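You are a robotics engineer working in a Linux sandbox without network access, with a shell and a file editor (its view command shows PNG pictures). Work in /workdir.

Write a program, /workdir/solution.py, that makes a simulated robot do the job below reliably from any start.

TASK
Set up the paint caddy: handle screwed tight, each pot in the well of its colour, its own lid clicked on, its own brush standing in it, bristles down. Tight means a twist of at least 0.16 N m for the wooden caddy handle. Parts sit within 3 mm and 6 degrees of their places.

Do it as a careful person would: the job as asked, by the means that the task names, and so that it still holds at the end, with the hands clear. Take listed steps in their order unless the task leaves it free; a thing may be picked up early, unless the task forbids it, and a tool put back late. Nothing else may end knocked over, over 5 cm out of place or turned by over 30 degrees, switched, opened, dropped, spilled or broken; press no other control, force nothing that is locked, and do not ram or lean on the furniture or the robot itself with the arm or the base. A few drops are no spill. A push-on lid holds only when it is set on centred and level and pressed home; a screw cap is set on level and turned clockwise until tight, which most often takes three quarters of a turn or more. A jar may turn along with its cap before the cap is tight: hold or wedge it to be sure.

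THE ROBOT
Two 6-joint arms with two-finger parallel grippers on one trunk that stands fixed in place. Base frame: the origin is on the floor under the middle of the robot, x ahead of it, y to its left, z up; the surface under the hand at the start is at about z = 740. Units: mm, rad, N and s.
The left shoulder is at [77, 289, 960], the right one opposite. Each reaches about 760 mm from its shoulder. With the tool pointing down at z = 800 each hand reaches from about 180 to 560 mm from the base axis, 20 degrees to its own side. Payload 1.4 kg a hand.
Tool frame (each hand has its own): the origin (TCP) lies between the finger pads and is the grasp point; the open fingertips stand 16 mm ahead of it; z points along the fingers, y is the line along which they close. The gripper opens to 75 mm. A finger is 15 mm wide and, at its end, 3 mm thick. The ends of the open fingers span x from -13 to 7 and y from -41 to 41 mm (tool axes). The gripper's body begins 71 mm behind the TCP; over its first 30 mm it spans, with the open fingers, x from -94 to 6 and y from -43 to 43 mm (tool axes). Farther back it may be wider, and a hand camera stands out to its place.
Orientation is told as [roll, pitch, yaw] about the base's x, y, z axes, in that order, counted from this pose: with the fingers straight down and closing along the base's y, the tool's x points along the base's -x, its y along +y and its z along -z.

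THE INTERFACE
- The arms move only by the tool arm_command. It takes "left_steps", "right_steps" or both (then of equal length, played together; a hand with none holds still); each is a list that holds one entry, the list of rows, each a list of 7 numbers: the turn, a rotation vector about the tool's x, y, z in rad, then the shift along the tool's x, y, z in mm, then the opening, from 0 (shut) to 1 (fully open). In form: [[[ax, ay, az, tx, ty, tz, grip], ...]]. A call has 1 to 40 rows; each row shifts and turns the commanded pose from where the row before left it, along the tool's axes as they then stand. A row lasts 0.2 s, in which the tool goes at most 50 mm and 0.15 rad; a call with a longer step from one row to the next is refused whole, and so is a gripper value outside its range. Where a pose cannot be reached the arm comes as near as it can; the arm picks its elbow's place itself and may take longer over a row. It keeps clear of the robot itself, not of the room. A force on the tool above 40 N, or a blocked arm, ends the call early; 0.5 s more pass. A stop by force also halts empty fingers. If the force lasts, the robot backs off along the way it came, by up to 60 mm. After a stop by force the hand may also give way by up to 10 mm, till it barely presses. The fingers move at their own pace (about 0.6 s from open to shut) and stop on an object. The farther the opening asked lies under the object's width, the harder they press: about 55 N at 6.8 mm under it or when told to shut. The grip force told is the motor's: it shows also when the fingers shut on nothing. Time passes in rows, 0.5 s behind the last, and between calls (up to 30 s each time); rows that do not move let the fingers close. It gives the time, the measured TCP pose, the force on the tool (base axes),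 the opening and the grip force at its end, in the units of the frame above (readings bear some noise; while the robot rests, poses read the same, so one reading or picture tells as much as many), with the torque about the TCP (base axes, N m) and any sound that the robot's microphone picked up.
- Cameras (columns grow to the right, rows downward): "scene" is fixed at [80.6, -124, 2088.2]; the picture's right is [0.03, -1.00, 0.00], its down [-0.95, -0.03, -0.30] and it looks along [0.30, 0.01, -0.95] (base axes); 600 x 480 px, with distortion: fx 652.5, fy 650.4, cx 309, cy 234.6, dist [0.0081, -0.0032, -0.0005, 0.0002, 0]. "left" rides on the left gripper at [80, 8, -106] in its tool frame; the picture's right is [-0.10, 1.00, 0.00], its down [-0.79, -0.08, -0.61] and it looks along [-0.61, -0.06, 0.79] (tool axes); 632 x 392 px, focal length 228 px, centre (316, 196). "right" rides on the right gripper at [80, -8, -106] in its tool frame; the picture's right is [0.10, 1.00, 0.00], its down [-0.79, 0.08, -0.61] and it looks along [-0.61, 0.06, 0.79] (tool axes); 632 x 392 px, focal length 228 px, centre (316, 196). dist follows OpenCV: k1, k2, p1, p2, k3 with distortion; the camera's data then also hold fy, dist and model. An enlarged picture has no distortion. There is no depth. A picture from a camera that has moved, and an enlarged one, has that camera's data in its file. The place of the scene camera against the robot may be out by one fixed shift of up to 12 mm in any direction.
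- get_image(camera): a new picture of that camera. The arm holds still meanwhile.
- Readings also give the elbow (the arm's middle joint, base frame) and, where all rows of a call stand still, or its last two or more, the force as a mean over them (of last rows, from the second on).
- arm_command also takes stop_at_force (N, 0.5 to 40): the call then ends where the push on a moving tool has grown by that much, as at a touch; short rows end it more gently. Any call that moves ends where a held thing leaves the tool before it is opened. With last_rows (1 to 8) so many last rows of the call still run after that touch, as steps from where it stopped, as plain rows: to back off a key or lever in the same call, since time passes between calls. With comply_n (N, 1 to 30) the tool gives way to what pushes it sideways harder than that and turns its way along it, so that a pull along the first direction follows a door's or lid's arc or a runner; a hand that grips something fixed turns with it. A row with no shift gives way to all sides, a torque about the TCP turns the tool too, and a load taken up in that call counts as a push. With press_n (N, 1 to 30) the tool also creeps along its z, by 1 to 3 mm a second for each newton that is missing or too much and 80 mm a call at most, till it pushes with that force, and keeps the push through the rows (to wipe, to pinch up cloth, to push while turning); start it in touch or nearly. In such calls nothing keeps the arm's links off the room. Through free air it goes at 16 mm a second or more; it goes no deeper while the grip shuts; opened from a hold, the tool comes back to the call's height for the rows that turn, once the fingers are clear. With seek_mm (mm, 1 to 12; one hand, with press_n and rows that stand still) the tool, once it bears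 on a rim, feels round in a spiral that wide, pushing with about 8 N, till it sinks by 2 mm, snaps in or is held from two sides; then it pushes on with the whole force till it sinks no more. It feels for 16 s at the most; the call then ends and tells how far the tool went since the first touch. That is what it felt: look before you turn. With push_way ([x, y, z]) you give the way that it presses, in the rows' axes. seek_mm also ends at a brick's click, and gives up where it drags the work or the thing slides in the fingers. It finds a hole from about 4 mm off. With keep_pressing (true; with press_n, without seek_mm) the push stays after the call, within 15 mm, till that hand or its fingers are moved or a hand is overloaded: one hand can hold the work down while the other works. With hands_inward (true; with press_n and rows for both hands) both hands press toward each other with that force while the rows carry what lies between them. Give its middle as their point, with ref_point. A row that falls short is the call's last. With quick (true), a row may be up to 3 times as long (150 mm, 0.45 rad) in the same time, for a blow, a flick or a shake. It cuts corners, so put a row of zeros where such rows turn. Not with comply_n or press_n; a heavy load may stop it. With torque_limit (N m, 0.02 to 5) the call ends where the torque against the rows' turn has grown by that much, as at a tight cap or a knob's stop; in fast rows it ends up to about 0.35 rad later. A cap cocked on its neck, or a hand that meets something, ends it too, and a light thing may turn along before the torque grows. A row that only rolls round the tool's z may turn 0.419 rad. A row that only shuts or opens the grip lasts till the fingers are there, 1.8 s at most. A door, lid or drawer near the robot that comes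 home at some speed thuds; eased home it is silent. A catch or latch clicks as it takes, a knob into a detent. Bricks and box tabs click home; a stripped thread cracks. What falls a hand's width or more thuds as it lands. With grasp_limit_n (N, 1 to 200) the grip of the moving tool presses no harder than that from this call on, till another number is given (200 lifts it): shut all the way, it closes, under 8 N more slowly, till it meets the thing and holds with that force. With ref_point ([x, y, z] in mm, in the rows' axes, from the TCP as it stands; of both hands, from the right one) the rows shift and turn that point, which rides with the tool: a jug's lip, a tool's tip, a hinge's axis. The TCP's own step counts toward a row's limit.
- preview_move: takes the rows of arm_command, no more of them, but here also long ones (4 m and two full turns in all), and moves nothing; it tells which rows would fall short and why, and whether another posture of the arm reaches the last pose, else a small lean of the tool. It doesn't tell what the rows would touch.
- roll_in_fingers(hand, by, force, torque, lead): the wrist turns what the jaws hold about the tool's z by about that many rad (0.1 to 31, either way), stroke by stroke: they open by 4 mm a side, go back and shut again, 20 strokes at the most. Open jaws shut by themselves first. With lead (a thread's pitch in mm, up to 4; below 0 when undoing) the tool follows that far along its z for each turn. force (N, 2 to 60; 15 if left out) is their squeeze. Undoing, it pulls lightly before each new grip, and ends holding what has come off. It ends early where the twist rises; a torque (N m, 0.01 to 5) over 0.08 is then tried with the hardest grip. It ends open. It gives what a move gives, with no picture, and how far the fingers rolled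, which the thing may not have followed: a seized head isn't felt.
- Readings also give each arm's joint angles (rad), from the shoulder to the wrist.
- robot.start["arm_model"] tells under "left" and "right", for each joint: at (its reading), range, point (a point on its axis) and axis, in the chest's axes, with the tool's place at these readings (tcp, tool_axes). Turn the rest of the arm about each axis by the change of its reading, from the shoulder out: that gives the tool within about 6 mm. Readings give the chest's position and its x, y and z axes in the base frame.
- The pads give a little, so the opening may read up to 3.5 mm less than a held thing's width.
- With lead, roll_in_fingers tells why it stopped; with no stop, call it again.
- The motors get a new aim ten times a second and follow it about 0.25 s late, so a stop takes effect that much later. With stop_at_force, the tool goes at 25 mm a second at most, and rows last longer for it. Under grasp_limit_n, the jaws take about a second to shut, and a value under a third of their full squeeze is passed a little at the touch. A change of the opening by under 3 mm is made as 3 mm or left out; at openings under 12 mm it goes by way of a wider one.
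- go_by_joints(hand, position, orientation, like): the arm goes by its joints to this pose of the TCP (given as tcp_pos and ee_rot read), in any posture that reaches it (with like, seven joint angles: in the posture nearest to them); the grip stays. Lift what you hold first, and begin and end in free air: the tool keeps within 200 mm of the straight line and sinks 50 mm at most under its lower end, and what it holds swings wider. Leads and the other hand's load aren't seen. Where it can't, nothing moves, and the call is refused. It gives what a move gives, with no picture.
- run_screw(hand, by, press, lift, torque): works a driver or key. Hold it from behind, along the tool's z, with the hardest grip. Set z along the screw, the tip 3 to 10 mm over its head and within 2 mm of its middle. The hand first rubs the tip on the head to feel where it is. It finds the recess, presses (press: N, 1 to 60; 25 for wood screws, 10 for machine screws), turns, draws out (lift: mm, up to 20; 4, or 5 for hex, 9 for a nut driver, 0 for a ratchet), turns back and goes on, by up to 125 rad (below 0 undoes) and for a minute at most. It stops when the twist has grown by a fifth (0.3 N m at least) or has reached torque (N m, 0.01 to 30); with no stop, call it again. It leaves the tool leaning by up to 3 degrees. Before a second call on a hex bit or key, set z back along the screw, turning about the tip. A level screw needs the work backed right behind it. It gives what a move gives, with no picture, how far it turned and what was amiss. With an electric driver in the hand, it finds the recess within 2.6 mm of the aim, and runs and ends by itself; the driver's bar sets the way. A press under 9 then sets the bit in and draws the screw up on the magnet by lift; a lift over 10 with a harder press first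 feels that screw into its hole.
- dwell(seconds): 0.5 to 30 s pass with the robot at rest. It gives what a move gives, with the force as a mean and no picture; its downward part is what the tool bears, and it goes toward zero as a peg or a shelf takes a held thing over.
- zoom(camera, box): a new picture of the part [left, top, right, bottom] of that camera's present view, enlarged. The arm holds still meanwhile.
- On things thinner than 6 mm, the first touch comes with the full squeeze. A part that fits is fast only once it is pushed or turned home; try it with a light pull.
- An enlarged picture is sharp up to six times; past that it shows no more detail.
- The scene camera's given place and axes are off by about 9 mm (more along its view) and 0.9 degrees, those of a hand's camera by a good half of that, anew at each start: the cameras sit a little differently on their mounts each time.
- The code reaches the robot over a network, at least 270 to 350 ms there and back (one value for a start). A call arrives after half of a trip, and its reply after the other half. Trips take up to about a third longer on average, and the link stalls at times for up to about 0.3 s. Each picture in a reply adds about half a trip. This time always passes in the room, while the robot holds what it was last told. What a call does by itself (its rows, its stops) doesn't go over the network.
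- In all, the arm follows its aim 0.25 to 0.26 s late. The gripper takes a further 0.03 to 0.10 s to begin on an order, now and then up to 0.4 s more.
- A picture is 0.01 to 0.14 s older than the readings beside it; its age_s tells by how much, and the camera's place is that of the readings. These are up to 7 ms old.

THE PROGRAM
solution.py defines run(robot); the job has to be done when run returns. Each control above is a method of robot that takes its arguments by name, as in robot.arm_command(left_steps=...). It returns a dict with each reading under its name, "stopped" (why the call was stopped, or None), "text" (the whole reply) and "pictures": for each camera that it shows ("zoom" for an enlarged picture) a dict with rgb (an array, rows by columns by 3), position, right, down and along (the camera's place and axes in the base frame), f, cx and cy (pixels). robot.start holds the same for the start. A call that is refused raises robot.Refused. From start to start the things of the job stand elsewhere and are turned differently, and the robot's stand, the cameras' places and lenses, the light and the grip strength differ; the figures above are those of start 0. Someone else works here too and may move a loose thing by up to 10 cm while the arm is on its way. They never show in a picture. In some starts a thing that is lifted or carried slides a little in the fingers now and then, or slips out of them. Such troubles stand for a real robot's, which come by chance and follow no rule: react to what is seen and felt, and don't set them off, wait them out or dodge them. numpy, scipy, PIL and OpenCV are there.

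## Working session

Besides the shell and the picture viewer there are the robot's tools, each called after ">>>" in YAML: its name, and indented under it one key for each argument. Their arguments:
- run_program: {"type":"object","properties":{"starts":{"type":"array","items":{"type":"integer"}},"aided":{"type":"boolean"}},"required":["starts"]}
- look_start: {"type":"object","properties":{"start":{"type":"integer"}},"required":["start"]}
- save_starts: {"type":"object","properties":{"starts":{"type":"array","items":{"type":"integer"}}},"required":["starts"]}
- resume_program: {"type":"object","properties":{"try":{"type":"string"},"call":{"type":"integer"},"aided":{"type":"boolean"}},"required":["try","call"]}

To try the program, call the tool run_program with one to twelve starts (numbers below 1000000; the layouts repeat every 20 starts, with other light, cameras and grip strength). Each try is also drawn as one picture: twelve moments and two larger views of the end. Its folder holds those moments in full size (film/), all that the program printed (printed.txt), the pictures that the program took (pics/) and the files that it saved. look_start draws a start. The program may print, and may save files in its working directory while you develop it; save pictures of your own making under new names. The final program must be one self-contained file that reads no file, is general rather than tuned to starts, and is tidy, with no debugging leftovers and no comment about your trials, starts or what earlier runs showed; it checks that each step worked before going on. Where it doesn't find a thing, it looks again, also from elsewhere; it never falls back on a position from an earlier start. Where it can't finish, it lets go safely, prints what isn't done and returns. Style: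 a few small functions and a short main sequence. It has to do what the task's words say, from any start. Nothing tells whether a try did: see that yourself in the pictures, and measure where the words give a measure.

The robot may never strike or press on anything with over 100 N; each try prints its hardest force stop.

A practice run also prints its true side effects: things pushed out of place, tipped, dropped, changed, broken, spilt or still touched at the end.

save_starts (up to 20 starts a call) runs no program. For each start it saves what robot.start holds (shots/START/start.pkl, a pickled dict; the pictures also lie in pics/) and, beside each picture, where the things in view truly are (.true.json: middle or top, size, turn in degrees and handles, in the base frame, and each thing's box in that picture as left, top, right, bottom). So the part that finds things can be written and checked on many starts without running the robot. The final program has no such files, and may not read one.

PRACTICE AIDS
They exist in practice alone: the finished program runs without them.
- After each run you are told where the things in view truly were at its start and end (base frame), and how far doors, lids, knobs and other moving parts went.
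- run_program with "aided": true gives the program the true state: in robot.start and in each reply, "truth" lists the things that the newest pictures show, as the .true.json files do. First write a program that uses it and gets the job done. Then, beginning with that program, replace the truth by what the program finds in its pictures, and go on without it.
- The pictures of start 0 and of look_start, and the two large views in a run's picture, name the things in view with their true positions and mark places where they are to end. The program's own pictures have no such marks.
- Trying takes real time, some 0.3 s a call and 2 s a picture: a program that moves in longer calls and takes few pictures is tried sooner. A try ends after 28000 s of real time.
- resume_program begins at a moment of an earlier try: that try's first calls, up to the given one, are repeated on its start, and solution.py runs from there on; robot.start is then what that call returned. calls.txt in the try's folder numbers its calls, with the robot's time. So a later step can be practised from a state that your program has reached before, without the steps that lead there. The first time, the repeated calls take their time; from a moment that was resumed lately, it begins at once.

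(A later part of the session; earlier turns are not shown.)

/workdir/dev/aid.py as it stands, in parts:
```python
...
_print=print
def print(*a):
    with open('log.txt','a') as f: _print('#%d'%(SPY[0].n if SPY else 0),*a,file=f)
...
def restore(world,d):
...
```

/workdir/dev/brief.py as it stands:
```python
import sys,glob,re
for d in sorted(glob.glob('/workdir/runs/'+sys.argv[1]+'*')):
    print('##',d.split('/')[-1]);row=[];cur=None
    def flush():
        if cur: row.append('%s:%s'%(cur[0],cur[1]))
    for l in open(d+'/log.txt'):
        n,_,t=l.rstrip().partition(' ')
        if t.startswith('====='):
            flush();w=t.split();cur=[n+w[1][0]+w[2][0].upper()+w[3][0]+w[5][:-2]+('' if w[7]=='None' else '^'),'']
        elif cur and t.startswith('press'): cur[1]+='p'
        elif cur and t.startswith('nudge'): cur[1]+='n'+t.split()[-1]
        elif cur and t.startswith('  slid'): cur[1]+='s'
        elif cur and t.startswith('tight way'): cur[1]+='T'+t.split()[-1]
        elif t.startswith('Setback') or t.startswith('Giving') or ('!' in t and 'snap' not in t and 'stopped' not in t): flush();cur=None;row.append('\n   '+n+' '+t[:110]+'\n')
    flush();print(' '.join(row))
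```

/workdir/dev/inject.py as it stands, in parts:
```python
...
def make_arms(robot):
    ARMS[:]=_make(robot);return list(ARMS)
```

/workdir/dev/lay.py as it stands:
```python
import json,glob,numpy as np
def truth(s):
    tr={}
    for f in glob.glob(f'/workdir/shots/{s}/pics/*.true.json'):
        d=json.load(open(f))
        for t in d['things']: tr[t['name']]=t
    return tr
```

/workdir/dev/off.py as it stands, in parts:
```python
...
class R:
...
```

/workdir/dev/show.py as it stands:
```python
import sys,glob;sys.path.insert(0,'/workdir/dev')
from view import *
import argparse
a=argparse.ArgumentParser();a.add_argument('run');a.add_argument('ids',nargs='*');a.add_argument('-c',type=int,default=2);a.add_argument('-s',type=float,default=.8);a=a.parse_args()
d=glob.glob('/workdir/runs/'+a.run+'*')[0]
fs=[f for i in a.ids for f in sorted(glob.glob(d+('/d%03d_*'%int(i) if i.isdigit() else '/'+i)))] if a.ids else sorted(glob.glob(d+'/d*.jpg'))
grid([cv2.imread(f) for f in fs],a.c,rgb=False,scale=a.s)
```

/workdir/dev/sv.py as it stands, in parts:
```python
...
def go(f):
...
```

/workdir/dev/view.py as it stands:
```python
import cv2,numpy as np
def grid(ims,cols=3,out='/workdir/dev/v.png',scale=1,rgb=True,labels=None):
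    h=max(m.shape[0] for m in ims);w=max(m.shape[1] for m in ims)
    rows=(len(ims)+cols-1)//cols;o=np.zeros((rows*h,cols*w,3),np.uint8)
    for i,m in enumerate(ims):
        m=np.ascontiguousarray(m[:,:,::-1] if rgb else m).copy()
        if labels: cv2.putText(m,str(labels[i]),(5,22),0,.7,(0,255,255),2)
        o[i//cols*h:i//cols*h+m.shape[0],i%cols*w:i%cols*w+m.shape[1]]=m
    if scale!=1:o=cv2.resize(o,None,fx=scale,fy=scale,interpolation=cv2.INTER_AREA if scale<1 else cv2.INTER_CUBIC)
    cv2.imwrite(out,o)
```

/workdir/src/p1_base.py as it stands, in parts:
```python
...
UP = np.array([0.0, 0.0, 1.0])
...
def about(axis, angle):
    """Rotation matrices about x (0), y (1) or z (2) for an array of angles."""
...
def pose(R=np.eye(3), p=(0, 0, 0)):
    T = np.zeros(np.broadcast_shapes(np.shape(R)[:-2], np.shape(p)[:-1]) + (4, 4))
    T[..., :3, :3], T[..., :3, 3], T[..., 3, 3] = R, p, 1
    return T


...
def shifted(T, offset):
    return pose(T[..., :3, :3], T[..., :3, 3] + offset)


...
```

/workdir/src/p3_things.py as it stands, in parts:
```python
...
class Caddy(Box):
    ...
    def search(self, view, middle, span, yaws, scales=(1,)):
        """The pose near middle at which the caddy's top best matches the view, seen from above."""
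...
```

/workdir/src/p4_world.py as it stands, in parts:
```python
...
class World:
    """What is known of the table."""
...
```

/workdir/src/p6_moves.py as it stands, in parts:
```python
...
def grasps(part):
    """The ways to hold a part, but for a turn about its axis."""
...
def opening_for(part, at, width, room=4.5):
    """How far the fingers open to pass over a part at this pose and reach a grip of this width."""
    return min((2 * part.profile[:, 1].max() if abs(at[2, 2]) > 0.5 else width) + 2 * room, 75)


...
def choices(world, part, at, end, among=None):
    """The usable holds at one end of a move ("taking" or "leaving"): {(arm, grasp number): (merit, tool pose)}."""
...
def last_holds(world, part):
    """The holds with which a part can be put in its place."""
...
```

```bash
cd /workdir; python3 dev/brief.py 037; for s in 87 98; do tail -12 runs/037_start$s/printed.txt; done; tail -30 runs/037_start90/log.txt | cut -c1-180
```

```text
## 037_start81
#122bHl36^: #140bHr23^: #161bHl15:ppppn0.41 #393rPl23:p #417yPl30:sp #441gPr30: 
   #444 Setback: the green pot is not where it was
 #492gPr30:p #516bPl30:p #541rLl15:p #566yLl15:p #594gLr15:T1.4p #622bLr15:p #649rBr45:p #673yBr30:p #698gBr15:p #723bBr15:p
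## 037_start84
#98bHl38^:sT1.5s #117bHl23:ppn0.26n0.73 #340rPl8:p #364yPl30:p #388gPl60:p #412bPr38:p #438rLl15:p #465yLl30:ppp #502gLr15:p #530bLr15:p #558rBr52:p #583yBr38:p #608gBr23:p #633bBr23:p
## 037_start85
#98bHr15^: #116bHl15: 
   #129 Setback: a part slipped from the fingers
 #177bHl15:pn0.34 #381rPl23:p #405yPl60:p #429gPl0:p #453bPl0:p #477rLr30:p #504yLl15:sp #533gLr15^: #553gLl15:p #581bLl30:p #608rBr23:p #634yBr23:p #659gBr45:p #684bBr52:p
## 037_start86
#100bHr28^: #119bHr52:pn0.33 #332rPl15^: #352rPr38:p #376yPl15^: #397yPr60:p #422gPl23^: #443gPr52:p #468bPr45:p #492rLl45^:s #512rLr38:sp #541yLr38:sp #570gLr45:ssp 
   #597 Setback: there is no way to move the blue lid
 #645bLr38: 
   #647 Setback: the blue lid is not where it was
 
   #695 Setback: there is no way to move the blue lid
 #739bLr45:ssspsppspspspsppspspspspsp 
   #867 Setback: the blue lid does not go in
 
   #877 Setback: the blue lid is not where it was
 #925bLl38^: #943bLr45^: 
   #949 Setback: no room to take the blue lid
 #996bLr45^: 
   #1000 Setback: no room to take the blue lid

## 037_start87

## 037_start90

   #98 Setback: there is no way to move the brown handle
 
   #142 Setback: there is no way to move the brown handle
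 
   #187 Setback: there is no way to move the brown handle
 
   #231 Setback: there is no way to move the brown handle
 
   #275 Setback: there is no way to move the brown handle
 
   #319 Setback: there is no way to move the brown handle

## 037_start93
#98bHr19^: #117bHl23:pn0.29n0.56 #338rPr38:sp #365yPl52:p #391gPl38:p #416bPl0:p #440rLr30:p #468yLl23:T12.0ssp #498gLl15:p #526bLl15:p #553rBr45:p #578yBr45:p #603gBr45:p #628bBr52:p
## 037_start97
#98bHr23^: #117bHl15:ppppn0.2n0.35 #344rPl8:p #368yPl30:sp #392gPl45:sssp #415bPl30:p #439rLl15:p #467yLl15:T0.0ppp #505gLr15:p #533bLr15:p #559rBr75:p #584yBr45:T1.0p #609gBr23:p #634bBr23:p
## 037_start98

## 037_start99
#98bHl8^: 
   #101    ! left hand out of reach, approached as far as the arm can: row 3 (row 3: the arm would meet the robot's bo
 
   #102 Setback: the brown handle is not where it was
 #151bHl42^: 
   #153    ! left hand out of reach, approached as far as the arm can: row 1 (row 1: the arm would meet the robot's bo
 
   #157    ! left hand out of reach, approached as far as the arm can: row 6 (row 6: the arm would meet the robot's bo
 
   #159 Setback: the fingers did not get around the brown handle
 #208bHr19^: #226bHl19^: #247bHl15:pn0.27n0.61 #476rPl8:p #500yPl30:p #524gPl15:p #549bPr15:p #573rLl15:pp #608yLl15:T0.5p #635gLr15:T2.7pp #669bLl23:pp #702rBr75:p #729yBr45:T0.0pp #759gBr30:p #785bBr23:p
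#275   found brown handle [ 616.6 -239.1  758. ] 0.0 ([609.0, -238.0, 757.0], -35.0, 88)
#275 Setback: there is no way to move the brown handle
#319   found brush block [ 501.8 -240.2  788. ] 1.0 ([494.0, -240.0, 764.0], -98.0, 0)
#319 locate red brush [(0.63, 399, 0.78), (0.21, 108, 0.19), (0.17, 209, 0.39)]
#319   found red brush [ 503.6 -217.4  822.2] 1.0 ([498.0, -217.0, 822.0], -98.0, 0)
#319 locate yellow brush [(0.56, 434, 0.74), (0.21, 95, 0.16), (0.2, 127, 0.23), (0.16, 38, 0.12), (0.15, 73, 0.15)]
#319   found yellow brush [ 498.5 -263.1  822.2] 1.0 ([491.0, -263.0, 822.0], -98.0, 0)
#319 locate green brush [(0.62, 476, 0.8), (0.22, 82, 0.17), (0.22, 133, 0.22), (0.21, 136, 0.23), (0.19, 114, 0.19)]
#319   found green brush [ 492.  -309.   822.2] 1.0 ([485.0, -308.0, 822.0], -98.0, 0)
#319 locate blue brush [(0.64, 456, 0.78), (0.2, 117, 0.2), (0.18, 109, 0.19), (0.14, 32, 0.07), (0.14, 49, 0.09)]
#319   found blue brush [ 510.4 -172.   822.2] 1.0 ([504.0, -172.0, 822.0], -98.0, 0)
#319   round red pot 1.19
#319   found red pot [500.5 467.3 771. ] 1.0 ([494.0, 466.0, 771.0], -97.0, 0)
#319   round yellow pot 0.53
#319   found yellow pot [688.1 420.3 771. ] 1.0 ([682.0, 419.0, 771.0], 130.0, 0)
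#319   round green pot 1.97
#319   found green pot [355.1 215.1 771. ] 1.0 ([349.0, 215.0, 771.0], -180.0, 0)
#319   round blue pot 1.48
#319   found blue pot [592.2  85.6 771. ] 1.0 ([587.0, 85.0, 771.0], -84.0, 0)
#319   round red lid 1.46
#319   found red lid [602.4 -32.  751. ] 1.0 ([596.0, -32.0, 751.0], 135.0, 0)
#319   round yellow lid 0.67
#319   found yellow lid [335.9 329.3 751. ] 1.0 ([330.0, 328.0, 751.0], 63.0, 0)
#319   round green lid 1.2
#319   found green lid [337.  107.2 751. ] 1.0 ([331.0, 107.0, 751.0], -112.0, 0)
#319   round blue lid 0.87
#319   found blue lid [602.4 297.3 751. ] 1.0 ([597.0, 297.0, 751.0], -67.0, 0)
#319   found brown handle [ 616.3 -239.3  758. ] 0.0 ([609.0, -238.0, 757.0], -35.0, 88)
#319 Setback: there is no way to move the brown handle
#319 Not done: brown handle, red pot, yellow pot, green pot, blue pot, red lid, yellow lid, green lid, blue lid, red brush, yellow brush, green brush, blue brush
```

```bash
cd /workdir; ls runs/037_start87 | head -30; cat runs/037_start87/printed.txt; tail -5 runs/037_start87/log.txt runs/037_start98/log.txt| cut -c1-200; tail -3 runs/037_start87/calls.txt | cut -c1-200; cat dev/pl.py dev/off.py
```

```text
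calls.txt
d004_find.jpg
d006_cal.jpg
d008_cal.jpg
d010_cal.jpg
d012_cal.jpg
d014_cal.jpg
d016_cal.jpg
d018_cal.jpg
d020_cal.jpg
d022_cal.jpg
d024_cal.jpg
d026_cal.jpg
d029_cal.jpg
d031_cal.jpg
d033_cal.jpg
d035_cal.jpg
d037_cal.jpg
d039_cal.jpg
d041_cal.jpg
d043_cal.jpg
d045_cal.jpg
d047_cal.jpg
d049_cal.jpg
film
film.png
log.txt
pics
printed.txt
replies.txt
96 233.1 s arm_command
97 233.5 s get_image
98 238.4 s arm_command
exec(open('/workdir/dev/off.py').read())
tl=lambda T:'%d'%np.degrees(np.arccos(-T[2,2]))
def make(s,seed):
    w=World(make_arms(R(s)));from_truth(w,truth(s));rng=np.random.default_rng(seed)
    if seed:
        d=np.r_[rng.normal(0,4,2),0]
        for t in w.things(): t.pose=shifted(t.pose,d+np.r_[rng.normal(0,1,2),0])
        for a in w.arms: a.errors=rng.normal(0,1,18)*np.r_[[.002,.006,.006,.025,.025,.03],[2]*3,[0]*3,.1,[0,0,2],[.003,.015]]
    return w
if __name__=='__main__':
  for s in map(int,sys.argv[3:]):
   for seed in eval(sys.argv[2]):
    w=make(s,seed);o=[];t0=time.time()
    for p in w.parts[:int(sys.argv[1])]:
        goal=w.caddy.place(p);x=''
        for k in range(4):
            if 0:
                arm,g,T=stroke_plan(w);leaves={(arm,g):(0,T[0])}
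            else: leaves=[]
            try: m,stop=next_move(w,p,True)
            except TypeError as e: x+='FAIL%d/%d/%d'%(len(choices(w,p,p.pose,'taking')),len(leaves),len(free_spots(w,p)));break
            x+=m.arm.side[0]+tl(m.take)+('' if tl(m.take)==tl(m.leave) else '>'+tl(m.leave))+('w%d'%m.grasp.width if p is w.handle else '')
            if stop is None:break
            p.pose=stop;x+=('^' if upright(stop) else '_')
        p.pose=goal;o.append(x)
    print(s,seed,*o,round(time.time()-t0,1),flush=True)
import sys,pickle,glob,time;sys.path.insert(0,'/workdir/dev')
from lay import *
from view import *
for f in sorted(glob.glob('/workdir/src/p[0-9]_*.py')): exec(open(f).read())
np.set_printoptions(precision=2,suppress=True,linewidth=200)
exec(open('/workdir/dev/aid.py').read())
class R:
    def __init__(s,k): s.start=pickle.load(open(f'/workdir/shots/{k}/start.pkl','rb'))
def undump(d):
    v=View(dict(rgb=d['rgb'],f=d['f'][0],cx=d['c'][0]+.5,cy=d['c'][1]+.5),d['T'],d['white']);v.free=np.float32(d['free']);v.tool=d['tool'];return vtail: option used in invalid context -- 5
```

```bash
cd /workdir; ls runs/037_start87 | tail -5; cat runs/037_start87/printed.txt | head; for s in 87 98; do tail -n 4 runs/037_start$s/log.txt | cut -c1-200; done; cat > /tmp/t.py <<'E'
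exec(open('/workdir/dev/pl.py').read().split("if __name__")[0])
import traceback,signal
def load(run,n):
    w=World(make_arms(R(0)));restore(w,f'/workdir/runs/{run}/w{n:03d}.pkl');return w
E
cp /tmp/t.py dev/ld.py; ls runs/037_start87/*.pkl runs/037_start98/*.pkl
```

```text
printed.txt
replies.txt
solution.py
views098.pkl
w098.pkl
#98   round red pot 1.63
#98   found red pot [403.4 247.7 771. ] 1.0 ([396.0, 249.0, 771.0], -36.0, 0)
#98   round yellow pot 1.28
#98   found yellow pot [539.  331.8 771. ] 1.0 ([531.0, 333.0, 771.0], -46.0, 0)
#97 locate red brush [(0.58, 411, 0.75), (0.25, 64, 0.17), (0.19, 108, 0.19), (0.18, 138, 0.24), (0.14, 29, 0.08)]
#97   found red brush [ 502.1 -186.5  822.2] 1.0 ([513.0, -183.0, 822.0], -74.0, 0)
#97   found yellow brush [ 513.7 -231.6  822.2] 1.0 ([526.0, -227.0, 822.0], -74.0, 0)
#97   found green brush [ 526.2 -275.7  822.2] 1.0 ([539.0, -271.0, 822.0], -74.0, 0)
runs/037_start87/views098.pkl
runs/037_start87/w098.pkl
runs/037_start98/views097.pkl
runs/037_start98/w097.pkl
```

```bash
cd /workdir; free -m; nproc; cat /sys/fs/cgroup/memory.max /sys/fs/cgroup/memory.events 2>/dev/null; dmesg 2>/dev/null | tail -5; cat dev/sv.py; /usr/bin/time -v python3 dev/sv.py '037_start87/views098' 2>&1 | grep -E 'Maximum res|Elapsed|User time|037|found' | head
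```

```text
               total        used        free      shared  buff/cache   available
Mem:            3984         368        2834          13        1026        3616
Swap:              0           0           0
2
# offline survey on dumps: sv.py glob...
exec(open('/workdir/dev/off.py').read())
import re,os
class A: pass
def go(f):
    global sweep,keep,print
    d=os.path.dirname(f);n=int(f[-7:-4]) if f[-8]=='s' else int(f[-8:-4])
    vs=[undump(x) for x in pickle.load(open(f,'rb'))]
    ws=sorted(glob.glob(d+'/w*.pkl'),key=lambda s:int(s.split('/w')[-1][:-4]))
    w=[x for x in ws if int(x.split('/w')[-1][:-4])<n] or ws[:1]
    world=World([A(),A()]);restore(world,w[-1]);sweep=lambda w:vs;keep=lambda w:0
    tr={}
    for l in open(d+'/log.txt'):
        m=re.match(r'#%d   found (\w+ \w+) .* \(\[(.*)\], (.*), (.*)\)'%n,l)
        if m: tr[m[1]]=np.array(eval(m[2]))
    out=[];print=lambda *a:out.append(' '.join(map(str,a)))
    t=time.time();survey(world)
    _print(d.split('/')[-1],n,'%.0fs'%(time.time()-t),'seated',len(world.seated),'missing',[p.name for p in world.parts if p.pose is None],
       'odd',[(p.name,apply(p.pose,UP*p.length/2).round(),round(p.pose[2,2],1)) for p in world.parts if p.pose is not None and p not in world.seated and (not upright(p.pose) and p.kind!='handle' or p.name in tr and norm((apply(p.pose,UP*p.length/2)-tr[p.name])[:2])>25)])
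    for o in out:
        if o.startswith('locate') and 'block' not in o or V: _print('     ',o)
    return world,vs
class S: n=0;tr={}
SPY.append(S);V='-v' in sys.argv
_pd=pickle.dump;pickle.dump=lambda *a:0;os.chdir('/tmp')
if __name__=='__main__':
  for g in sys.argv[1:]:
    for f in sorted(glob.glob('/workdir/runs/'+g+'.pkl')): go(f)
```

```bash
cd /workdir; cat > /tmp/m.py <<'E'
import sys,resource;sys.argv=['x'];__name__='m'
exec(open('/workdir/dev/sv.py').read())
_print('base',resource.getrusage(0).ru_maxrss/1e3)
for f in ('037_start87/views098','037_start98/views097'):
    w,vs=go('/workdir/runs/'+f+'.pkl');_print(resource.getrusage(0).ru_maxrss/1e3, len(vs), vs[0].light.dtype, vs[0].hsv.dtype,{k:v.dtype for k,v in vs[0].maps.items()})
E
python3 /tmp/m.py; ls -la --time-style=full-iso runs/037_start*/log.txt runs/037_start*/views09*.pkl
```

```text
base 106.52
037_start87 98 14s seated 0 missing [] odd []
      locate red brush [(0.63, 412, 0.77), (0.19, 150, 0.25), (0.17, 102, 0.18), (0.12, 27, 0.05)]
      locate blue brush [(0.63, 472, 0.8), (0.21, 116, 0.2), (0.16, 101, 0.17), (0.14, 168, 0.33)]
516.98 20 float32 float32 {np.str_('red'): dtype('float32'), np.str_('blue'): dtype('float32'), np.str_('green'): dtype('float32'), np.str_('yellow'): dtype('float32'), np.str_('pale'): dtype('float32'), 'brown': dtype('float32')}
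037_start98 97 15s seated 0 missing [] odd []
      locate red brush [(0.58, 411, 0.75), (0.25, 64, 0.17), (0.19, 108, 0.19), (0.18, 138, 0.24), (0.14, 29, 0.08)]
841.312 20 float32 float32 {np.str_('red'): dtype('float32'), np.str_('blue'): dtype('float32'), np.str_('green'): dtype('float32'), np.str_('yellow'): dtype('float32'), np.str_('pale'): dtype('float32'), 'brown': dtype('float32'), np.str_('glossy red'): dtype('float32'), np.str_('glossy blue'): dtype('float32'), np.str_('glossy yellow'): dtype('float32')}
-rw-r--r-- 1 agent agent    26832 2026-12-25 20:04:41.796975822 +0000 runs/037_start81/log.txt
-rw-r--r-- 1 agent agent    24518 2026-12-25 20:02:44.164970860 +0000 runs/037_start84/log.txt
-rw-r--r-- 1 agent agent 19831092 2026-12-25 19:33:58.084898057 +0000 runs/037_start84/views098.pkl
-rw-r--r-- 1 agent agent    25930 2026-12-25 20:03:55.996973890 +0000 runs/037_start85/log.txt
-rw-r--r-- 1 agent agent 19831092 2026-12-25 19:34:01.260898191 +0000 runs/037_start85/views098.pkl
-rw-r--r-- 1 agent agent    35615 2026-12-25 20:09:38.520988337 +0000 runs/037_start86/log.txt
-rw-r--r-- 1 agent agent     1217 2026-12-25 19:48:17.448934304 +0000 runs/037_start87/log.txt
-rw-r--r-- 1 agent agent 19831092 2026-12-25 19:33:45.716897535 +0000 runs/037_start87/views098.pkl
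-rw-r--r-- 1 agent agent    10048 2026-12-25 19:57:12.086926319 +0000 runs/037_start90/log.txt
-rw-r--r-- 1 agent agent 19831092 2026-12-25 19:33:42.214301860 +0000 runs/037_start90/views098.pkl
-rw-r--r-- 1 agent agent    24213 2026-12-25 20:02:57.716971432 +0000 runs/037_start93/log.txt
-rw-r--r-- 1 agent agent 19831092 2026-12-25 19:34:00.576898162 +0000 runs/037_start93/views098.pkl
-rw-r--r-- 1 agent agent    25378 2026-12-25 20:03:07.060971826 +0000 runs/037_start97/log.txt
-rw-r--r-- 1 agent agent 19831092 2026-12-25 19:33:44.020897464 +0000 runs/037_start97/views098.pkl
-rw-r--r-- 1 agent agent      836 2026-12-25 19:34:07.388898449 +0000 runs/037_start98/log.txt
-rw-r--r-- 1 agent agent 19831092 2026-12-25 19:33:41.724897367 +0000 runs/037_start98/views097.pkl
-rw-r--r-- 1 agent agent    30019 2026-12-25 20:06:42.472980912 +0000 runs/037_start99/log.txt
-rw-r--r-- 1 agent agent 19831092 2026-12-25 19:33:53.360897858 +0000 runs/037_start99/views098.pkl
```

```bash
cd /workdir; grep -n -E 'sample\(|\.map\(|\.free|\.hsv|\.light' src/*.py dev/aid.py dev/off.py | cut -c1-200; d=runs/037_start86; awk -F'[# ]' '$2>=570 && $2<=790' $d/log.txt | grep -v -E 'seated|round|locate|found' | cut -c1-170 | head -90
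```

```text
src/p2_vision.py:14:def sample(image, pixels):
src/p2_vision.py:31:        self.light = cv2.GaussianBlur((rgb / white) ** 2.2, (0, 0), 0.6)
src/p2_vision.py:32:        self.hsv = cv2.cvtColor(cv2.GaussianBlur(rgb / white, (0, 0), 0.6), cv2.COLOR_RGB2HSV)
src/p2_vision.py:33:        self.free = np.ones(rgb.shape[:2], np.float32)
src/p2_vision.py:41:            H, S, V = np.moveaxis(self.hsv, 2, 0)
src/p2_vision.py:67:        mask = np.zeros(self.free.shape, np.uint8)
src/p2_vision.py:84:            inside[tints == tint] = sample(self.map(tint), spots[tints == tint])
src/p2_vision.py:86:        light = sample(self.light, spots)
src/p2_vision.py:89:        free = uniform_filter1d(sample(self.free, spots), 11, axis=1) > 0.99
src/p3_things.py:136:        plan = sum(sample(view.map(tint) * view.free, u)[..., None] * np.float32(c) for tint, c in code.items())
src/p5_cal.py:11:        size = np.array(arm.lens.free.shape[::-1])
src/p5_cal.py:20:    view.free[view.cover([apply(view.tool, h) for h in hand_hulls(arm.width)], arm.doubt * view.f[0] / 130)] = 0
src/p5_survey.py:50:        free = view.free * ~view.cover([thing.hull() for thing in known], 1)
src/p5_survey.py:52:        seen = sample(free, u).reshape(total.shape) * (400 / norm(GRID - view.T[:3, 3], axis=-1)) ** 2
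src/p5_survey.py:53:        total += seen * sample(view.map(tint), u).reshape(total.shape)
src/p5_survey.py:60:    return sorted(views, key=lambda view: -sample(view.free, view.pixels(points)[None]).mean() * view.scale(points[0]))[:5]
src/p5_survey.py:73:        if facing > 0.25 and (sample(view.free, u)[0] * unhidden(points, view.T[:3, 3], others)).mean() > 0.8:
src/p5_survey.py:74:            bright = view.hsv[..., 2].copy()
src/p5_survey.py:75:            shade = np.median(sample(bright, u)) / np.percentile(bright[view.cover([part.hull(T)])  & (view.map(part.tint) > 0.2) | view.cover([points])], 85)
dev/aid.py:40:    cv2.drawContours(im,cv2.findContours(np.uint8(cv2.resize(view.free,im.shape[1::-1])<.5),1,2)[0],-1,(255,0,0),1)
dev/aid.py:56:def dump(v): return dict(rgb=v.rgb,T=v.T,f=v.f,c=v.centre,white=v.white,tool=v.tool,free=v.free>0)
dev/off.py:10:    v=View(dict(rgb=d['rgb'],f=d['f'][0],cx=d['c'][0]+.5,cy=d['c'][1]+.5),d['T'],d['white']);v.free=np.float32(d['free']);v.tool=d['tool'];return v
#570 caddy 94 0.85 [ 0.8 -0.1  0.8] [ 670.2 -192.1  773.1] 93.5 ([667.0, -201.0, 764.0], 93.0, 0)
#570 CHECK yellow lid 68 0.85 [ 0.1 -0.2 -0.2] [-0.3 -0.5] ([664.0, -263.0, 811.0], 113.0, 0)
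#570 ===== green lid right tilt 45.0 stop None
#573 see green lid 71 0.89 [ 1.2 -0.1  0. ] [ 547.5 -170.2  751. ] ([544.0, -179.0, 751.0], -41.0, 0)
#575 see green lid 68 0.85 [ 0.1 -0.8 -0.2] [ 547.6 -171.   750.8] ([544.0, -179.0, 751.0], -41.0, 0)
#577 at [-0.9  0.3 -0.5] [0.2 0.8 0.6]
#578 width 54.0
#580   slid? 47 0.8 [ 0.8  0.2  0.2 -0.2  1. ] 47 0.77
#580 held green lid 47 0.8 [1.2 0.3 0.3] [-0.2  1.2] [ 549.8 -169.4  789.2] 1.1 ([544.0, -177.0, 790.0], -41.0, 0)
#583   slid? 47 0.8 [ 0.9  0.2  0.2 -0.1  1. ] 48 0.81
#583 held green lid 47 0.8 [1.3 0.3 0.3] [-0.2  1.2] [ 661.5 -129.9  838.2] 0.3 ([657.0, -139.0, 839.0], -56.0, 1)
#583 caddy 100 0.67 [ 0.2 -0.6 -1.3] [ 670.9 -191.8  771.8] 93.5 ([667.0, -201.0, 764.0], 93.0, 0)
#583 pot 53 0.91 [ 0.8  0.1 -1. ]
#584    stray [ 0.2  2.  -0. ] [ 0.  0. -0.]
#586 held green lid 48 0.81 [1.4 0.2 0.3] [-0.3  1.1] [ 662.6 -128.1  823.9] 0.4 ([658.0, -136.0, 825.0], -56.0, 0)
#586 caddy 90 0.64 [-1.   0.3  0. ] [ 670.6 -192.8  771.8] 93.3 ([667.0, -201.0, 764.0], 93.0, 0)
#586 pot 27 0.96 [ 0.9  0.2 -0.1]
#587 down 4 [ 0.2 -1.4  3.3] [0.  0.5 0.7]
#588 press [-0.9 -0.3  1.3] [2.9 1.  2. ]
#590 click 10 [-1.4  0.4 -1.8] [-2.1 -0.6  9.5] 
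#591 click 16 [-0.3 -0.1 -5. ] [-4.5 -0.1 17.4] 
#592    ! heard: snap
#592 click 20 [-0.8 -0.1 -7.4] [-8.4  0.4 22.8] heard: snap
#597 caddy 90 0.64 [-0.9 -0.4  0.9] [ 671.  -193.7  772.7] 93.4 ([667.0, -201.0, 764.0], 93.0, 0)
#597 CHECK green lid 72 0.9 [-0.2 -0.6 -0.1] [-0.4  0.1] ([659.0, -140.0, 811.0], -56.0, 0)
#597 Setback: there is no way to move the blue lid
#645 ===== blue lid right tilt 38.0 stop None
#647 see blue lid 0 0.0 [0. 0. 0.] [381.1  39.2 751. ] ([317.0, 105.0, 751.0], 7.0, 0)
#647 Setback: the blue lid is not where it was
#695 Setback: there is no way to move the blue lid
#739 ===== blue lid right tilt 45.0 stop None
#741 see blue lid 75 0.94 [ 1.5  0.5 -0.1] [320.  111.6 750.9] ([317.0, 105.0, 751.0], 7.0, 0)
#743 see blue lid 74 0.92 [-0.1 -0.6 -0.7] [320.  110.9 750.3] ([317.0, 105.0, 751.0], 7.0, 0)
#745 at [ 0.8 -2.4 -0.3] [-0.4  0.2  0.5]
#746 width 54.0
#748   slid? 45 0.76 [ 0.   1.2  0.4 -1.1  0.4] 59 0.84
#748 held blue lid 59 0.84 [ 2.4 10.5 -4.9] [-6.4  1.9] [325.2 122.7 784.2] 6.0 ([320.0, 105.0, 791.0], 8.0, 0)
#752   slid? 49 0.71 [ 0.2  0.6 -0.1  0.1 -0.4] 57 0.85
#752 held blue lid 49 0.71 [ 0.3  1.  -0.2] [ 0.1 -0.4] [658.7 -57.7 835.3] 0.9 ([644.0, -71.0, 841.0], -50.0, 5)
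#752 caddy 50 0.57 [-0.6 -1.6 -1.4] [ 670.8 -191.8  771.7] 93.5 ([667.0, -201.0, 764.0], 93.0, 0)
#752 pot 60 1.0 [ 0.3  0.6 -0.9]
#753    stray [-1.2  1.1  0. ] [0. 0. 0.]
#755   slid? 56 0.79 [ 0.2 -0.  -0.2 -0.2 -0.1] 58 0.84
#755 held blue lid 56 0.79 [ 0.3 -0.  -0.2] [-0.3 -0.1] [655.7 -54.3 823.4] 0.7 ([642.0, -66.0, 829.0], -50.0, 6)
#755 caddy 56 0.62 [-0.4 -0.3 -0.2] [ 671.1 -192.1  771.5] 93.3 ([667.0, -201.0, 764.0], 93.0, 0)
#755 pot 24 1.0 [-0.3  0.2 -0. ]
#756 down 4 [0.4 0.3 5.1] [0.2 0.1 1. ]
#757 press [0.4 0.  5.5] [1.2 0.5 1.1]
#758    stray [-1.7 -0.1 -0. ] [ 0.6 -0.5  0. ]
#760   slid? 53 0.77 [ 0.2 -0.2  0.  -0.4 -0. ] 41 0.67
#760 held blue lid 53 0.77 [ 0.3 -0.3  0. ] [-0.4 -0. ] [655.1 -57.2 819.2] 1.5 ([641.0, -67.0, 825.0], -50.0, 5)
#760 caddy 57 0.62 [-2.3  0.6  0.2] [ 670.6 -194.5  771.7] 93.3 ([667.0, -201.0, 764.0], 93.0, 0)
#760 pot 20 1.0 [ 1.3  0.6 -0. ]
#761 down 4 [-0.3 -0.7  4.6] [0.1 0.4 1.2]
#762 press [ 0.1 -0.5  3.9] [-3.6 -0.3  3.4]
#764 click 10 [0.9 0.7 0.8] [-5.1 -1.2 10.4] 
#765    STOPPED stopped in row 6 (right hand): the arm was blocked; the commanded pose is now the measured one
#768    stray [ 0.2 -0.8 -0. ] [ 1.  -0.3  0. ]
#770 held blue lid 61 0.87 [ 0.5  0.1 -0.5] [-0.6 -0.7] [659.2 -59.4 820.9] 1.0 ([645.0, -71.0, 827.0], -50.0, 6)
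#770 caddy 57 0.63 [ 1.7 -0.8 -0.3] [ 671.3 -192.7  771.3] 93.5 ([667.0, -201.0, 764.0], 93.0, 0)
#770 pot 25 1.0 [ 0.7  0.3 -0. ]
#771 down 4 [-0.5  0.1  5.1] [0.3 0.  1.3]
#772 press [-0.5  0.7  4.1] [-0.9 -1.   4. ]
#774 click 10 [-1.2  1.   1.2] [-3.6 -1.4 11. ] 
#775    STOPPED stopped in row 6 (right hand): the arm was blocked; the commanded pose is now the measured one
#778    stray [ 0.2 -0.5 -0. ] [2.1 0.4 0. ]
#780   slid? 51 0.73 [ 0.2  0.2 -0.3 -0.1 -0. ] 54 0.77
#780 held blue lid 51 0.73 [ 0.2  0.3 -0.4] [-0.1 -0. ] [660.5 -56.4 821.2] 0.4 ([647.0, -68.0, 828.0], -50.0, 7)
#780 caddy 56 0.62 [-0.   0.4 -0.3] [ 670.9 -192.8  771. ] 93.2 ([668.0, -201.0, 764.0], 93.0, 0)
#780 pot 23 1.0 [-0.2 -0.3  0. ]
#781 down 4 [0.6 2.1 5. ] [0.5 0.2 0.9]
#782 press [-0.   0.   4.3] [1.5 1.1 0.6]
#784 click 10 [-1.3 -0.5  2.8] [1.7 1.  4.2] 
#785    STOPPED stopped in row 6 (right hand): the arm was blocked; the commanded pose is now the measured one
#788    stray [-2.1 -1.7 -0. ] [-0.9 -0.4  0. ]
#790   slid? 50 0.71 [ 0.1 -0.2 -0.1 -0.9 -0.1] 44 0.75
#790 held blue lid 50 0.71 [ 0.2 -0.2 -0.1] [-1.1 -0.1] [653.7 -59.  817.5] 1.5 ([640.0, -71.0, 823.0], -50.0, 6)
#790 caddy 50 0.54 [0.6 0.1 0.4] [ 670.8 -192.2  771.5] 93.2 ([668.0, -201.0, 764.0], 93.0, 0)
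#790 pot 18 1.0 [ 0.2 -0.1 -0. ]
```

```bash
cd /workdir; python3 dev/show.py 037_start86 743 748 752 'd755_held*' -c 2 -s 0.7
```

```text
(no output)
```

View /workdir/dev/v.png

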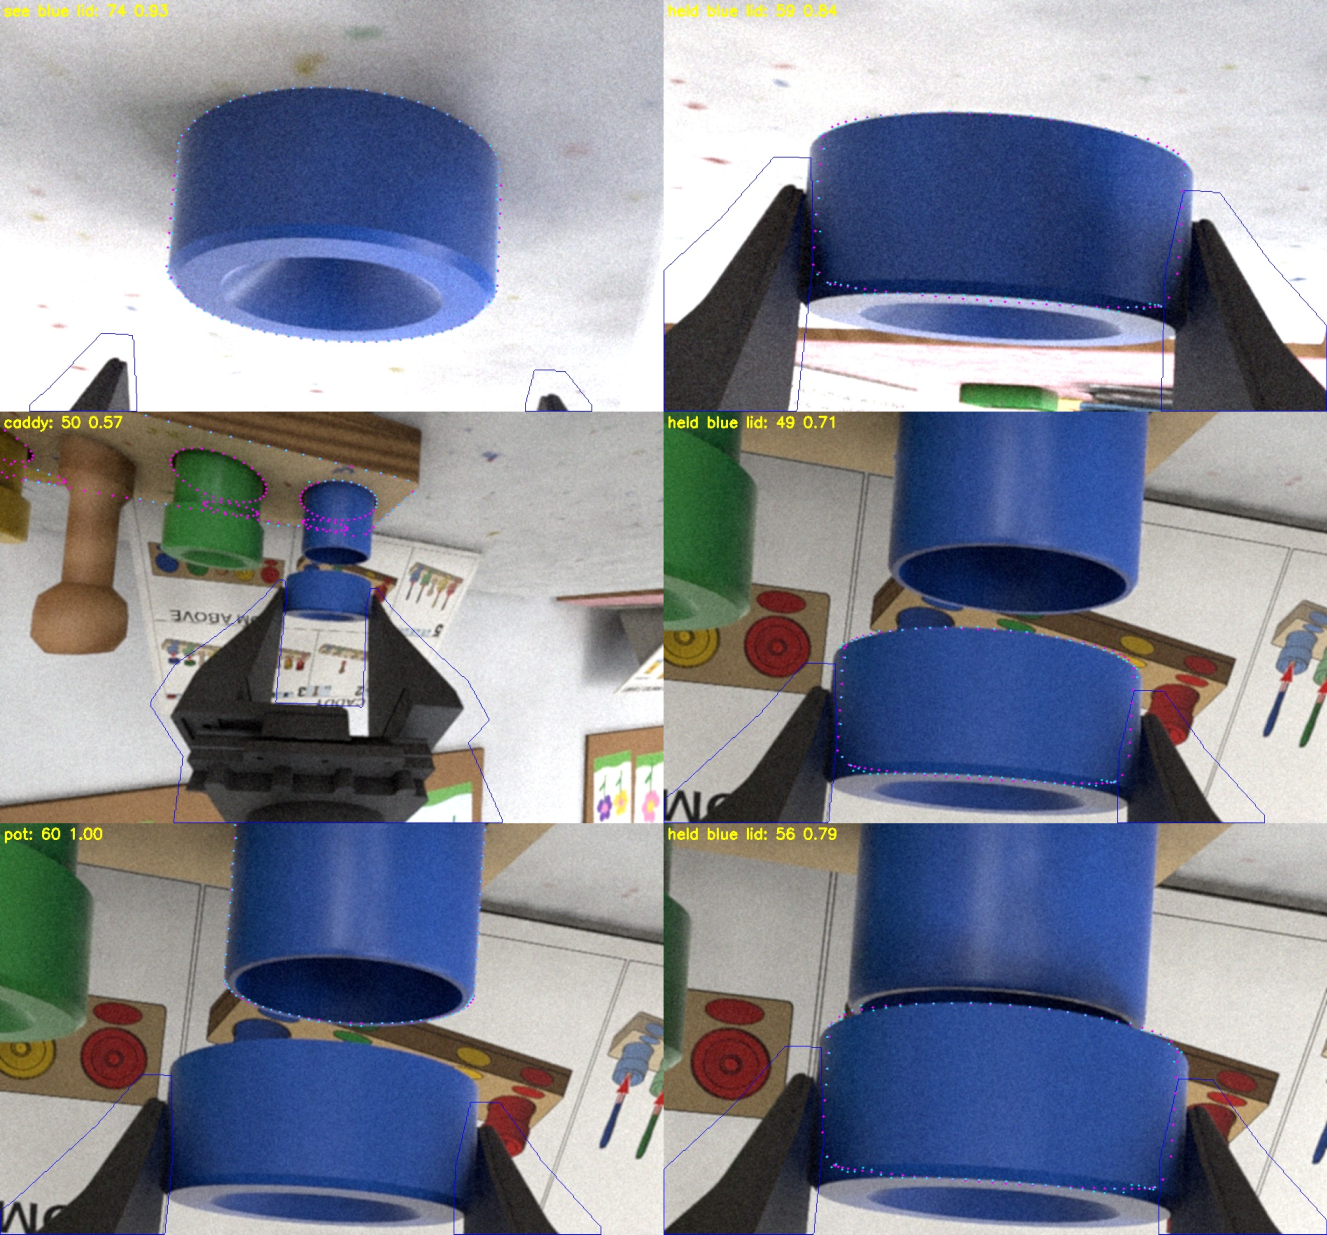

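```bash
cd /workdir; python3 - <<'E'
import glob,re,numpy as np
for f in sorted(glob.glob('runs/03[0-9]*/log.txt')):
    L=open(f).read().split('\n')
    for a,b in zip(L,L[1:]):
        if 'slid?' in a and 'held' in b:
            m=re.search(r'held (\w+ \w+) (\d+) ([\d.]+) \[(.*?)\] \[(.*?)\]',b)
            d=np.array(m[4].split(),float);t=np.array(m[5].split(),float)
            if np.linalg.norm(d)>4 or np.linalg.norm(t)>3: print(f[5:16],a[:70],'|',b[5:150])
E
cat > /tmp/t.py <<'E'
exec(open('/workdir/dev/ld.py').read())
w=load('037_start90',98);p=w.handle;a=w.arms[1]
print(p.pose, a.errors)
out=[]
for k,g in enumerate(grasps(p)):
    op=opening_for(p,p.pose,g.width,g.room)
    T=p.pose@pose(about(2,np.radians(np.arange(0,360,6))))@g.pose
    room=np.minimum(a.room(T),a.room(shifted(T,UP*45)))
    ok=room>-0.05
    if not ok.any(): continue
    gap=np.minimum.reduce([w.gap(a,shifted(T[ok],UP*h),op,[p]) for h in (0,18,45)])
    for r,ga,t in zip(room[ok],gap,T[ok]): out.append((min(r*60,ga),k,g.width,round(r,3),round(ga,1),t[:3,2].round(2)))
for o in sorted(out,key=lambda o:-o[0])[:10]: print(o)
print(len(choices(w,p,p.pose,'taking')),len(last_holds(w,p)))
E
python3 /tmp/t.py
```

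```text
030_start51 #435   slid? 49 0.8 [ 2.2  1.6  0.8 -2.2  2.2] 52 0.84 | held red lid 49 0.8 [3.3 2.4 1.1] [-2.5  2.5] [613.1 -72.9 789.9] 3.2 ([604.0, -78.0, 791.0], -127.0, 0)
030_start51 #438   slid? 40 0.66 [ 2.1  1.4  1.1 -1.7  1.6] 51 0.82 | held red lid 51 0.82 [4.4 3.6 0.5] [-2.6  3. ] [489.1 166.  831.3] 1.0 ([480.0, 161.0, 834.0], -122.0, 3)
030_start51 #636   slid? 60 0.76 [-1.2  2.   1.6 -0.1 -0.9] 74 0.95 | held red brush 74 0.95 [-8.6 11.8  3.5] [5.6 3.3] [456.6 124.2 840.7] 21.8 ([451.0, 122.0, 842.0], 45.0, 23)
030_start66 #432   slid? 70 1.0 [1.5 0.5 3.2 0.1 0.8] 71 1.0 | held green pot 70 1.0 [2.3 0.7 4.8] [0.1 0.9] [611.  343.7 818. ] 0.2 ([609.0, 334.0, 818.0], -9.0, 0)
030_start66 #434   slid? 70 1.0 [ 1.5  0.4  2.9 -0.2  1.7] 71 1.0 | held green pot 70 1.0 [2.2 0.6 4.4] [-0.3  2. ] [332.1 -82.3 808. ] 2.6 ([329.0, -87.0, 808.0], -75.0, 1)
030_start68 #496   slid? 71 1.0 [2.5 0.5 2.3 0.2 0.7] 71 1.0 | held blue pot 71 1.0 [3.7 0.8 3.5] [0.3 0.8] [530.3 378.4 813.3] 0.6 ([514.0, 380.0, 818.0], 95.0, 1)
030_start68 #498   slid? 29 0.39 [ 1.7  0.4 -0.9 -0.1  1. ] 79 1.0 | held blue pot 79 1.0 [  2.4   0.5 -17.5] [-0.2  0.8] [ 346.8 -120.1  783. ] 1.3 ([332.0, -116.0, 784.0], 35.0, 3)
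030_start72 #616   slid? 53 0.65 [-0.3 -0.3 -0.  -0.3  0.1] 80 1.0 | held red brush 80 1.0 [0.  0.6 4.8] [-0.3  0.2] [531.1 137.1 924.8] 1.7 ([532.0, 143.0, 926.0], -137.0, 2)
030_start72 #685   slid? 77 1.0 [ 1.9 -0.8  2.5 -0.5 -0.3] 77 1.0 | held blue brush 77 1.0 [ 2.9 -1.1  3.8] [-0.6 -0.3] [ 531.1 -305.9  882.7] 1.1 ([539.0, -302.0, 883.0], -119.0, 0)
030_start72 #688   slid? 79 1.0 [ 1.8 -0.6  2.3 -0.4  0.1] 79 1.0 | held blue brush 79 1.0 [ 2.7 -0.9  3.4] [-0.5  0.1] [ 528.8 -138.5  927.8] 0.5 ([535.0, -134.0, 929.0], -101.0, 1)
030_start72 #691   slid? 77 1.0 [ 1.8 -0.7  2.3 -0.5  0.2] 77 1.0 | held blue brush 77 1.0 [ 2.7 -1.   3.4] [-0.5  0.2] [ 530.8 -143.6  912.8] 0.6 ([537.0, -139.0, 912.0], -101.0, 1)
036_start68 #392   slid? 79 1.0 [ 0.7  0.6  3.1 -0.8  0.3] 79 1.0 | held red pot 79 1.0 [1.1 0.8 4.7] [-0.9  0.4] [322.5 280.4 817.8] 0.4 ([307.0, 280.0, 818.0], 4.0, 0)
036_start68 #395   slid? 79 1.0 [ 0.8  0.8  3.  -0.5  0.2] 79 1.0 | held red pot 79 1.0 [1.2 1.3 4.5] [-0.6  0.2] [ 580.9 -157.4  820.8] 0.2 ([564.0, -156.0, 822.0], -58.0, 0)
036_start68 #398   slid? 79 1.0 [ 0.7  0.5  3.1 -0.9  0.4] 79 1.0 | held red pot 79 1.0 [1.  0.8 4.7] [-1.   0.5] [ 581.3 -153.9  806.8] 0.8 ([565.0, -152.0, 807.0], -58.0, 0)
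036_start74 #327   slid? 69 1.0 [ 1.6  0.7  2.7  0.2 -0.6] 69 1.0 | held red pot 69 1.0 [2.5 1.1 4. ] [ 0.3 -0.7] [471.3 506.2 816.1] 0.9 ([462.0, 509.0, 815.0], 3.0, 0)
036_start74 #330   slid? 69 1.0 [ 1.6  0.7  2.7  0.2 -0.6] 69 1.0 | held red pot 69 1.0 [2.4 1.1 4.1] [ 0.3 -0.7] [444.3 382.6 820.7] 0.1 ([436.0, 383.0, 821.0], 8.0, 1)
036_start74 #333   slid? 69 1.0 [ 1.6  0.7  2.8  0.2 -0.7] 69 1.0 | held red pot 69 1.0 [2.4 1.1 4.2] [ 0.3 -0.8] [444.9 387.1 809.2] 0.5 ([436.0, 388.0, 810.0], 8.0, 0)
036_start76 #355   slid? 85 1.0 [ 0.6 -0.6 -4.9 -0.3 -0.2] 85 1.0 | held red pot 85 1.0 [ 0.9 -1.  -7.4] [-0.3 -0.3] [294.9 166.9 805.8] 1.9 ([297.0, 166.0, 807.0], 151.0, 0)
036_start76 #358   slid? 84 1.0 [ 0.6 -0.6 -4.9 -0.5 -0.3] 84 1.0 | held red pot 84 1.0 [ 0.8 -1.  -7.3] [-0.5 -0.4] [508.3 231.9 819.2] 0.4 ([511.0, 231.0, 821.0], 178.0, 2)
036_start76 #361   slid? 86 1.0 [ 0.6 -0.6 -4.9 -0.3 -0.3] 86 1.0 | held red pot 86 1.0 [ 0.8 -0.9 -7.3] [-0.3 -0.4] [509.  228.9 807.3] 0.1 ([512.0, 228.0, 809.0], 178.0, 2)
036_start76 #843   slid? 45 1.0 [ 0.7  0.8  4.2  0.3 -0.2] 45 1.0 | held green lid 45 1.0 [1.  1.2 6.3] [ 0.3 -0.3] [327.6  96.4 804.1] 91.9 ([329.0, 95.0, 804.0], -159.0, 97)
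036_start76 #845   slid? 44 1.0 [ 0.7  0.8  4.2  0.3 -0.3] 44 1.0 | held green lid 44 1.0 [1.  1.2 6.3] [ 0.3 -0.3] [348.6 102.1 798.6] 0.3 ([350.0, 102.0, 798.0], -174.0, 5)
037_start81 #426   slid? 31 0.37 [ 1.2 -0.  -1.3  0.1  0.5] 74 0.96 | held yellow pot 74 0.96 [ 1.8 -0.1  5.9] [0.2 3.1] [644.5 263.4 818.1] 2.0 ([649.0, 275.0, 818.0], -114.0, 0)
037_start84 #108   slid? 51 0.73 [ 2.5  0.   1.2 -0.7 -0.1] 51 0.72 | held brown handle 51 0.73 [3.8 0.  1.9] [-0.8 -0.1] [587.6   9.4 799. ] 87.2 ([590.0, 14.0, 798.0], -64.0, 87)
037_start84 #110   slid? 54 0.76 [ 2.5  0.1  1.2 -0.5 -0.1] 54 0.77 | held brown handle 54 0.76 [3.8 0.2 1.8] [-0.6 -0.1] [331.3  -4.  840.8] 0.5 ([333.0, -3.0, 838.0], -134.0, 1)
037_start86 #505   slid? 23 0.39 [-0.   0.1 -0.2  0.4  0.4] 47 0.75 | held red lid 47 0.75 [10.3 -3.9 -0.4] [0.6 3.6] [335.  -90.5 789.9] 4.1 ([327.0, -88.0, 794.0], 49.0, 1)
037_start86 #558   slid? 43 0.8 [ 0.7 -0.2  0.2 -2.9  1.5] 47 0.87 | held yellow lid 43 0.8 [ 1.  -0.3  0.2] [-3.3  1.7] [ 671.4 -253.8  817.7] 3.1 ([666.0, -263.0, 819.0], 112.0, 2)
037_start86 #748   slid? 45 0.76 [ 0.   1.2  0.4 -1.1  0.4] 59 0.84 | held blue lid 59 0.84 [ 2.4 10.5 -4.9] [-6.4  1.9] [325.2 122.7 784.2] 6.0 ([320.0, 105.0, 791.0], 8.0, 0)
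037_start93 #351   slid? 77 1.0 [-0.7  0.1  3.  -0.9  0.3] 77 1.0 | held red pot 77 1.0 [-1.   0.2  4.5] [-1.1  0.4] [267.7 278.3 821. ] 0.6 ([279.0, 276.0, 821.0], -135.0, 0)
037_start97 #384   slid? 54 0.79 [ 0.6  0.3  0.2 -0.1  1.1] 66 0.99 | held yellow pot 66 0.99 [-0.8  0.8  1. ] [-0.3  3.6] [488.2 114.4 806.7] 1.6 ([495.0, 116.0, 808.0], 17.0, 0)
037_start97 #401   slid? 78 0.99 [ 0.9 -0.3  3.   0.6  0.6] 79 1.0 | held green pot 78 0.99 [ 1.3 -0.4  4.5] [0.7 0.7] [626.   79.6 818.2] 0.2 ([632.0, 80.0, 819.0], 150.0, 0)
037_start97 #404   slid? 76 0.97 [ 0.9 -0.6  2.9  0.3  0.5] 77 0.99 | held green pot 76 0.97 [ 1.4 -0.8  4.3] [0.4 0.6] [473.3  -8.5 817. ] 0.4 ([477.0, -12.0, 816.0], -122.0, 0)
037_start97 #407   slid? 76 0.99 [ 0.8 -0.4  3.   0.4  0.7] 76 0.99 | held green pot 76 0.99 [ 1.2 -0.6  4.5] [0.5 0.8] [475.3  -6.9 809.2] 0.3 ([480.0, -9.0, 808.0], -122.0, 0)
[[   0.     0.6   -0.8  661.2]
 [  -0.     0.8    0.6 -270.7]
 [   1.     0.     0.   758. ]
 [   0.     0.     0.     1. ]] [ 0.   0.  -0.  -0.1  0.  -0.   3.3  0.4 -6.2  0.  -0.  -0.  -0.1 -6.3 -1.2  2.7  0.  -0. ]
(np.float64(1.2234127479200119), 62, np.float64(35.225806451612904), np.float64(0.109), np.float64(1.2), array([ 0.2, -0.3, -0.9]))
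(np.float64(0.5256319702247865), 63, np.float64(35.225806451612904), np.float64(0.443), np.float64(0.5), array([ 0.3, -0.4, -0.9]))
(np.float64(0.48161176757833246), 7, np.float64(35.225806451612904), np.float64(0.108), np.float64(0.5), array([ 0.2, -0.3, -0.9]))
(np.float64(-1.260293006683355), 64, np.float64(35.225806451612904), np.float64(0.481), np.float64(-1.3), array([ 0.4, -0.5, -0.8]))
(np.float64(-1.2711814205406462), 60, np.float64(35.225806451612904), np.float64(0.257), np.float64(-1.3), array([ 0.2,  0.1, -1. ]))
(np.float64(-1.7001560272951792), 8, np.float64(35.225806451612904), np.float64(0.439), np.float64(-1.7), array([ 0.3, -0.4, -0.9]))
(np.float64(-2.091317981223064), 65, np.float64(35.225806451612904), np.float64(0.697), np.float64(-2.1), array([ 0.5, -0.5, -0.7]))
(np.float64(-2.1694770355222284), 61, np.float64(35.225806451612904), np.float64(0.552), np.float64(-2.2), array([ 0.3,  0. , -0.9]))
(np.float64(-2.734842454437829), 62, np.float64(35.225806451612904), np.float64(0.897), np.float64(-2.7), array([ 0.5,  0. , -0.9]))
(np.float64(-3.609476006773929), 96, np.float64(20.0), np.float64(0.966), np.float64(-3.6), array([ 0.6, -0. , -0.8]))
0 1
```

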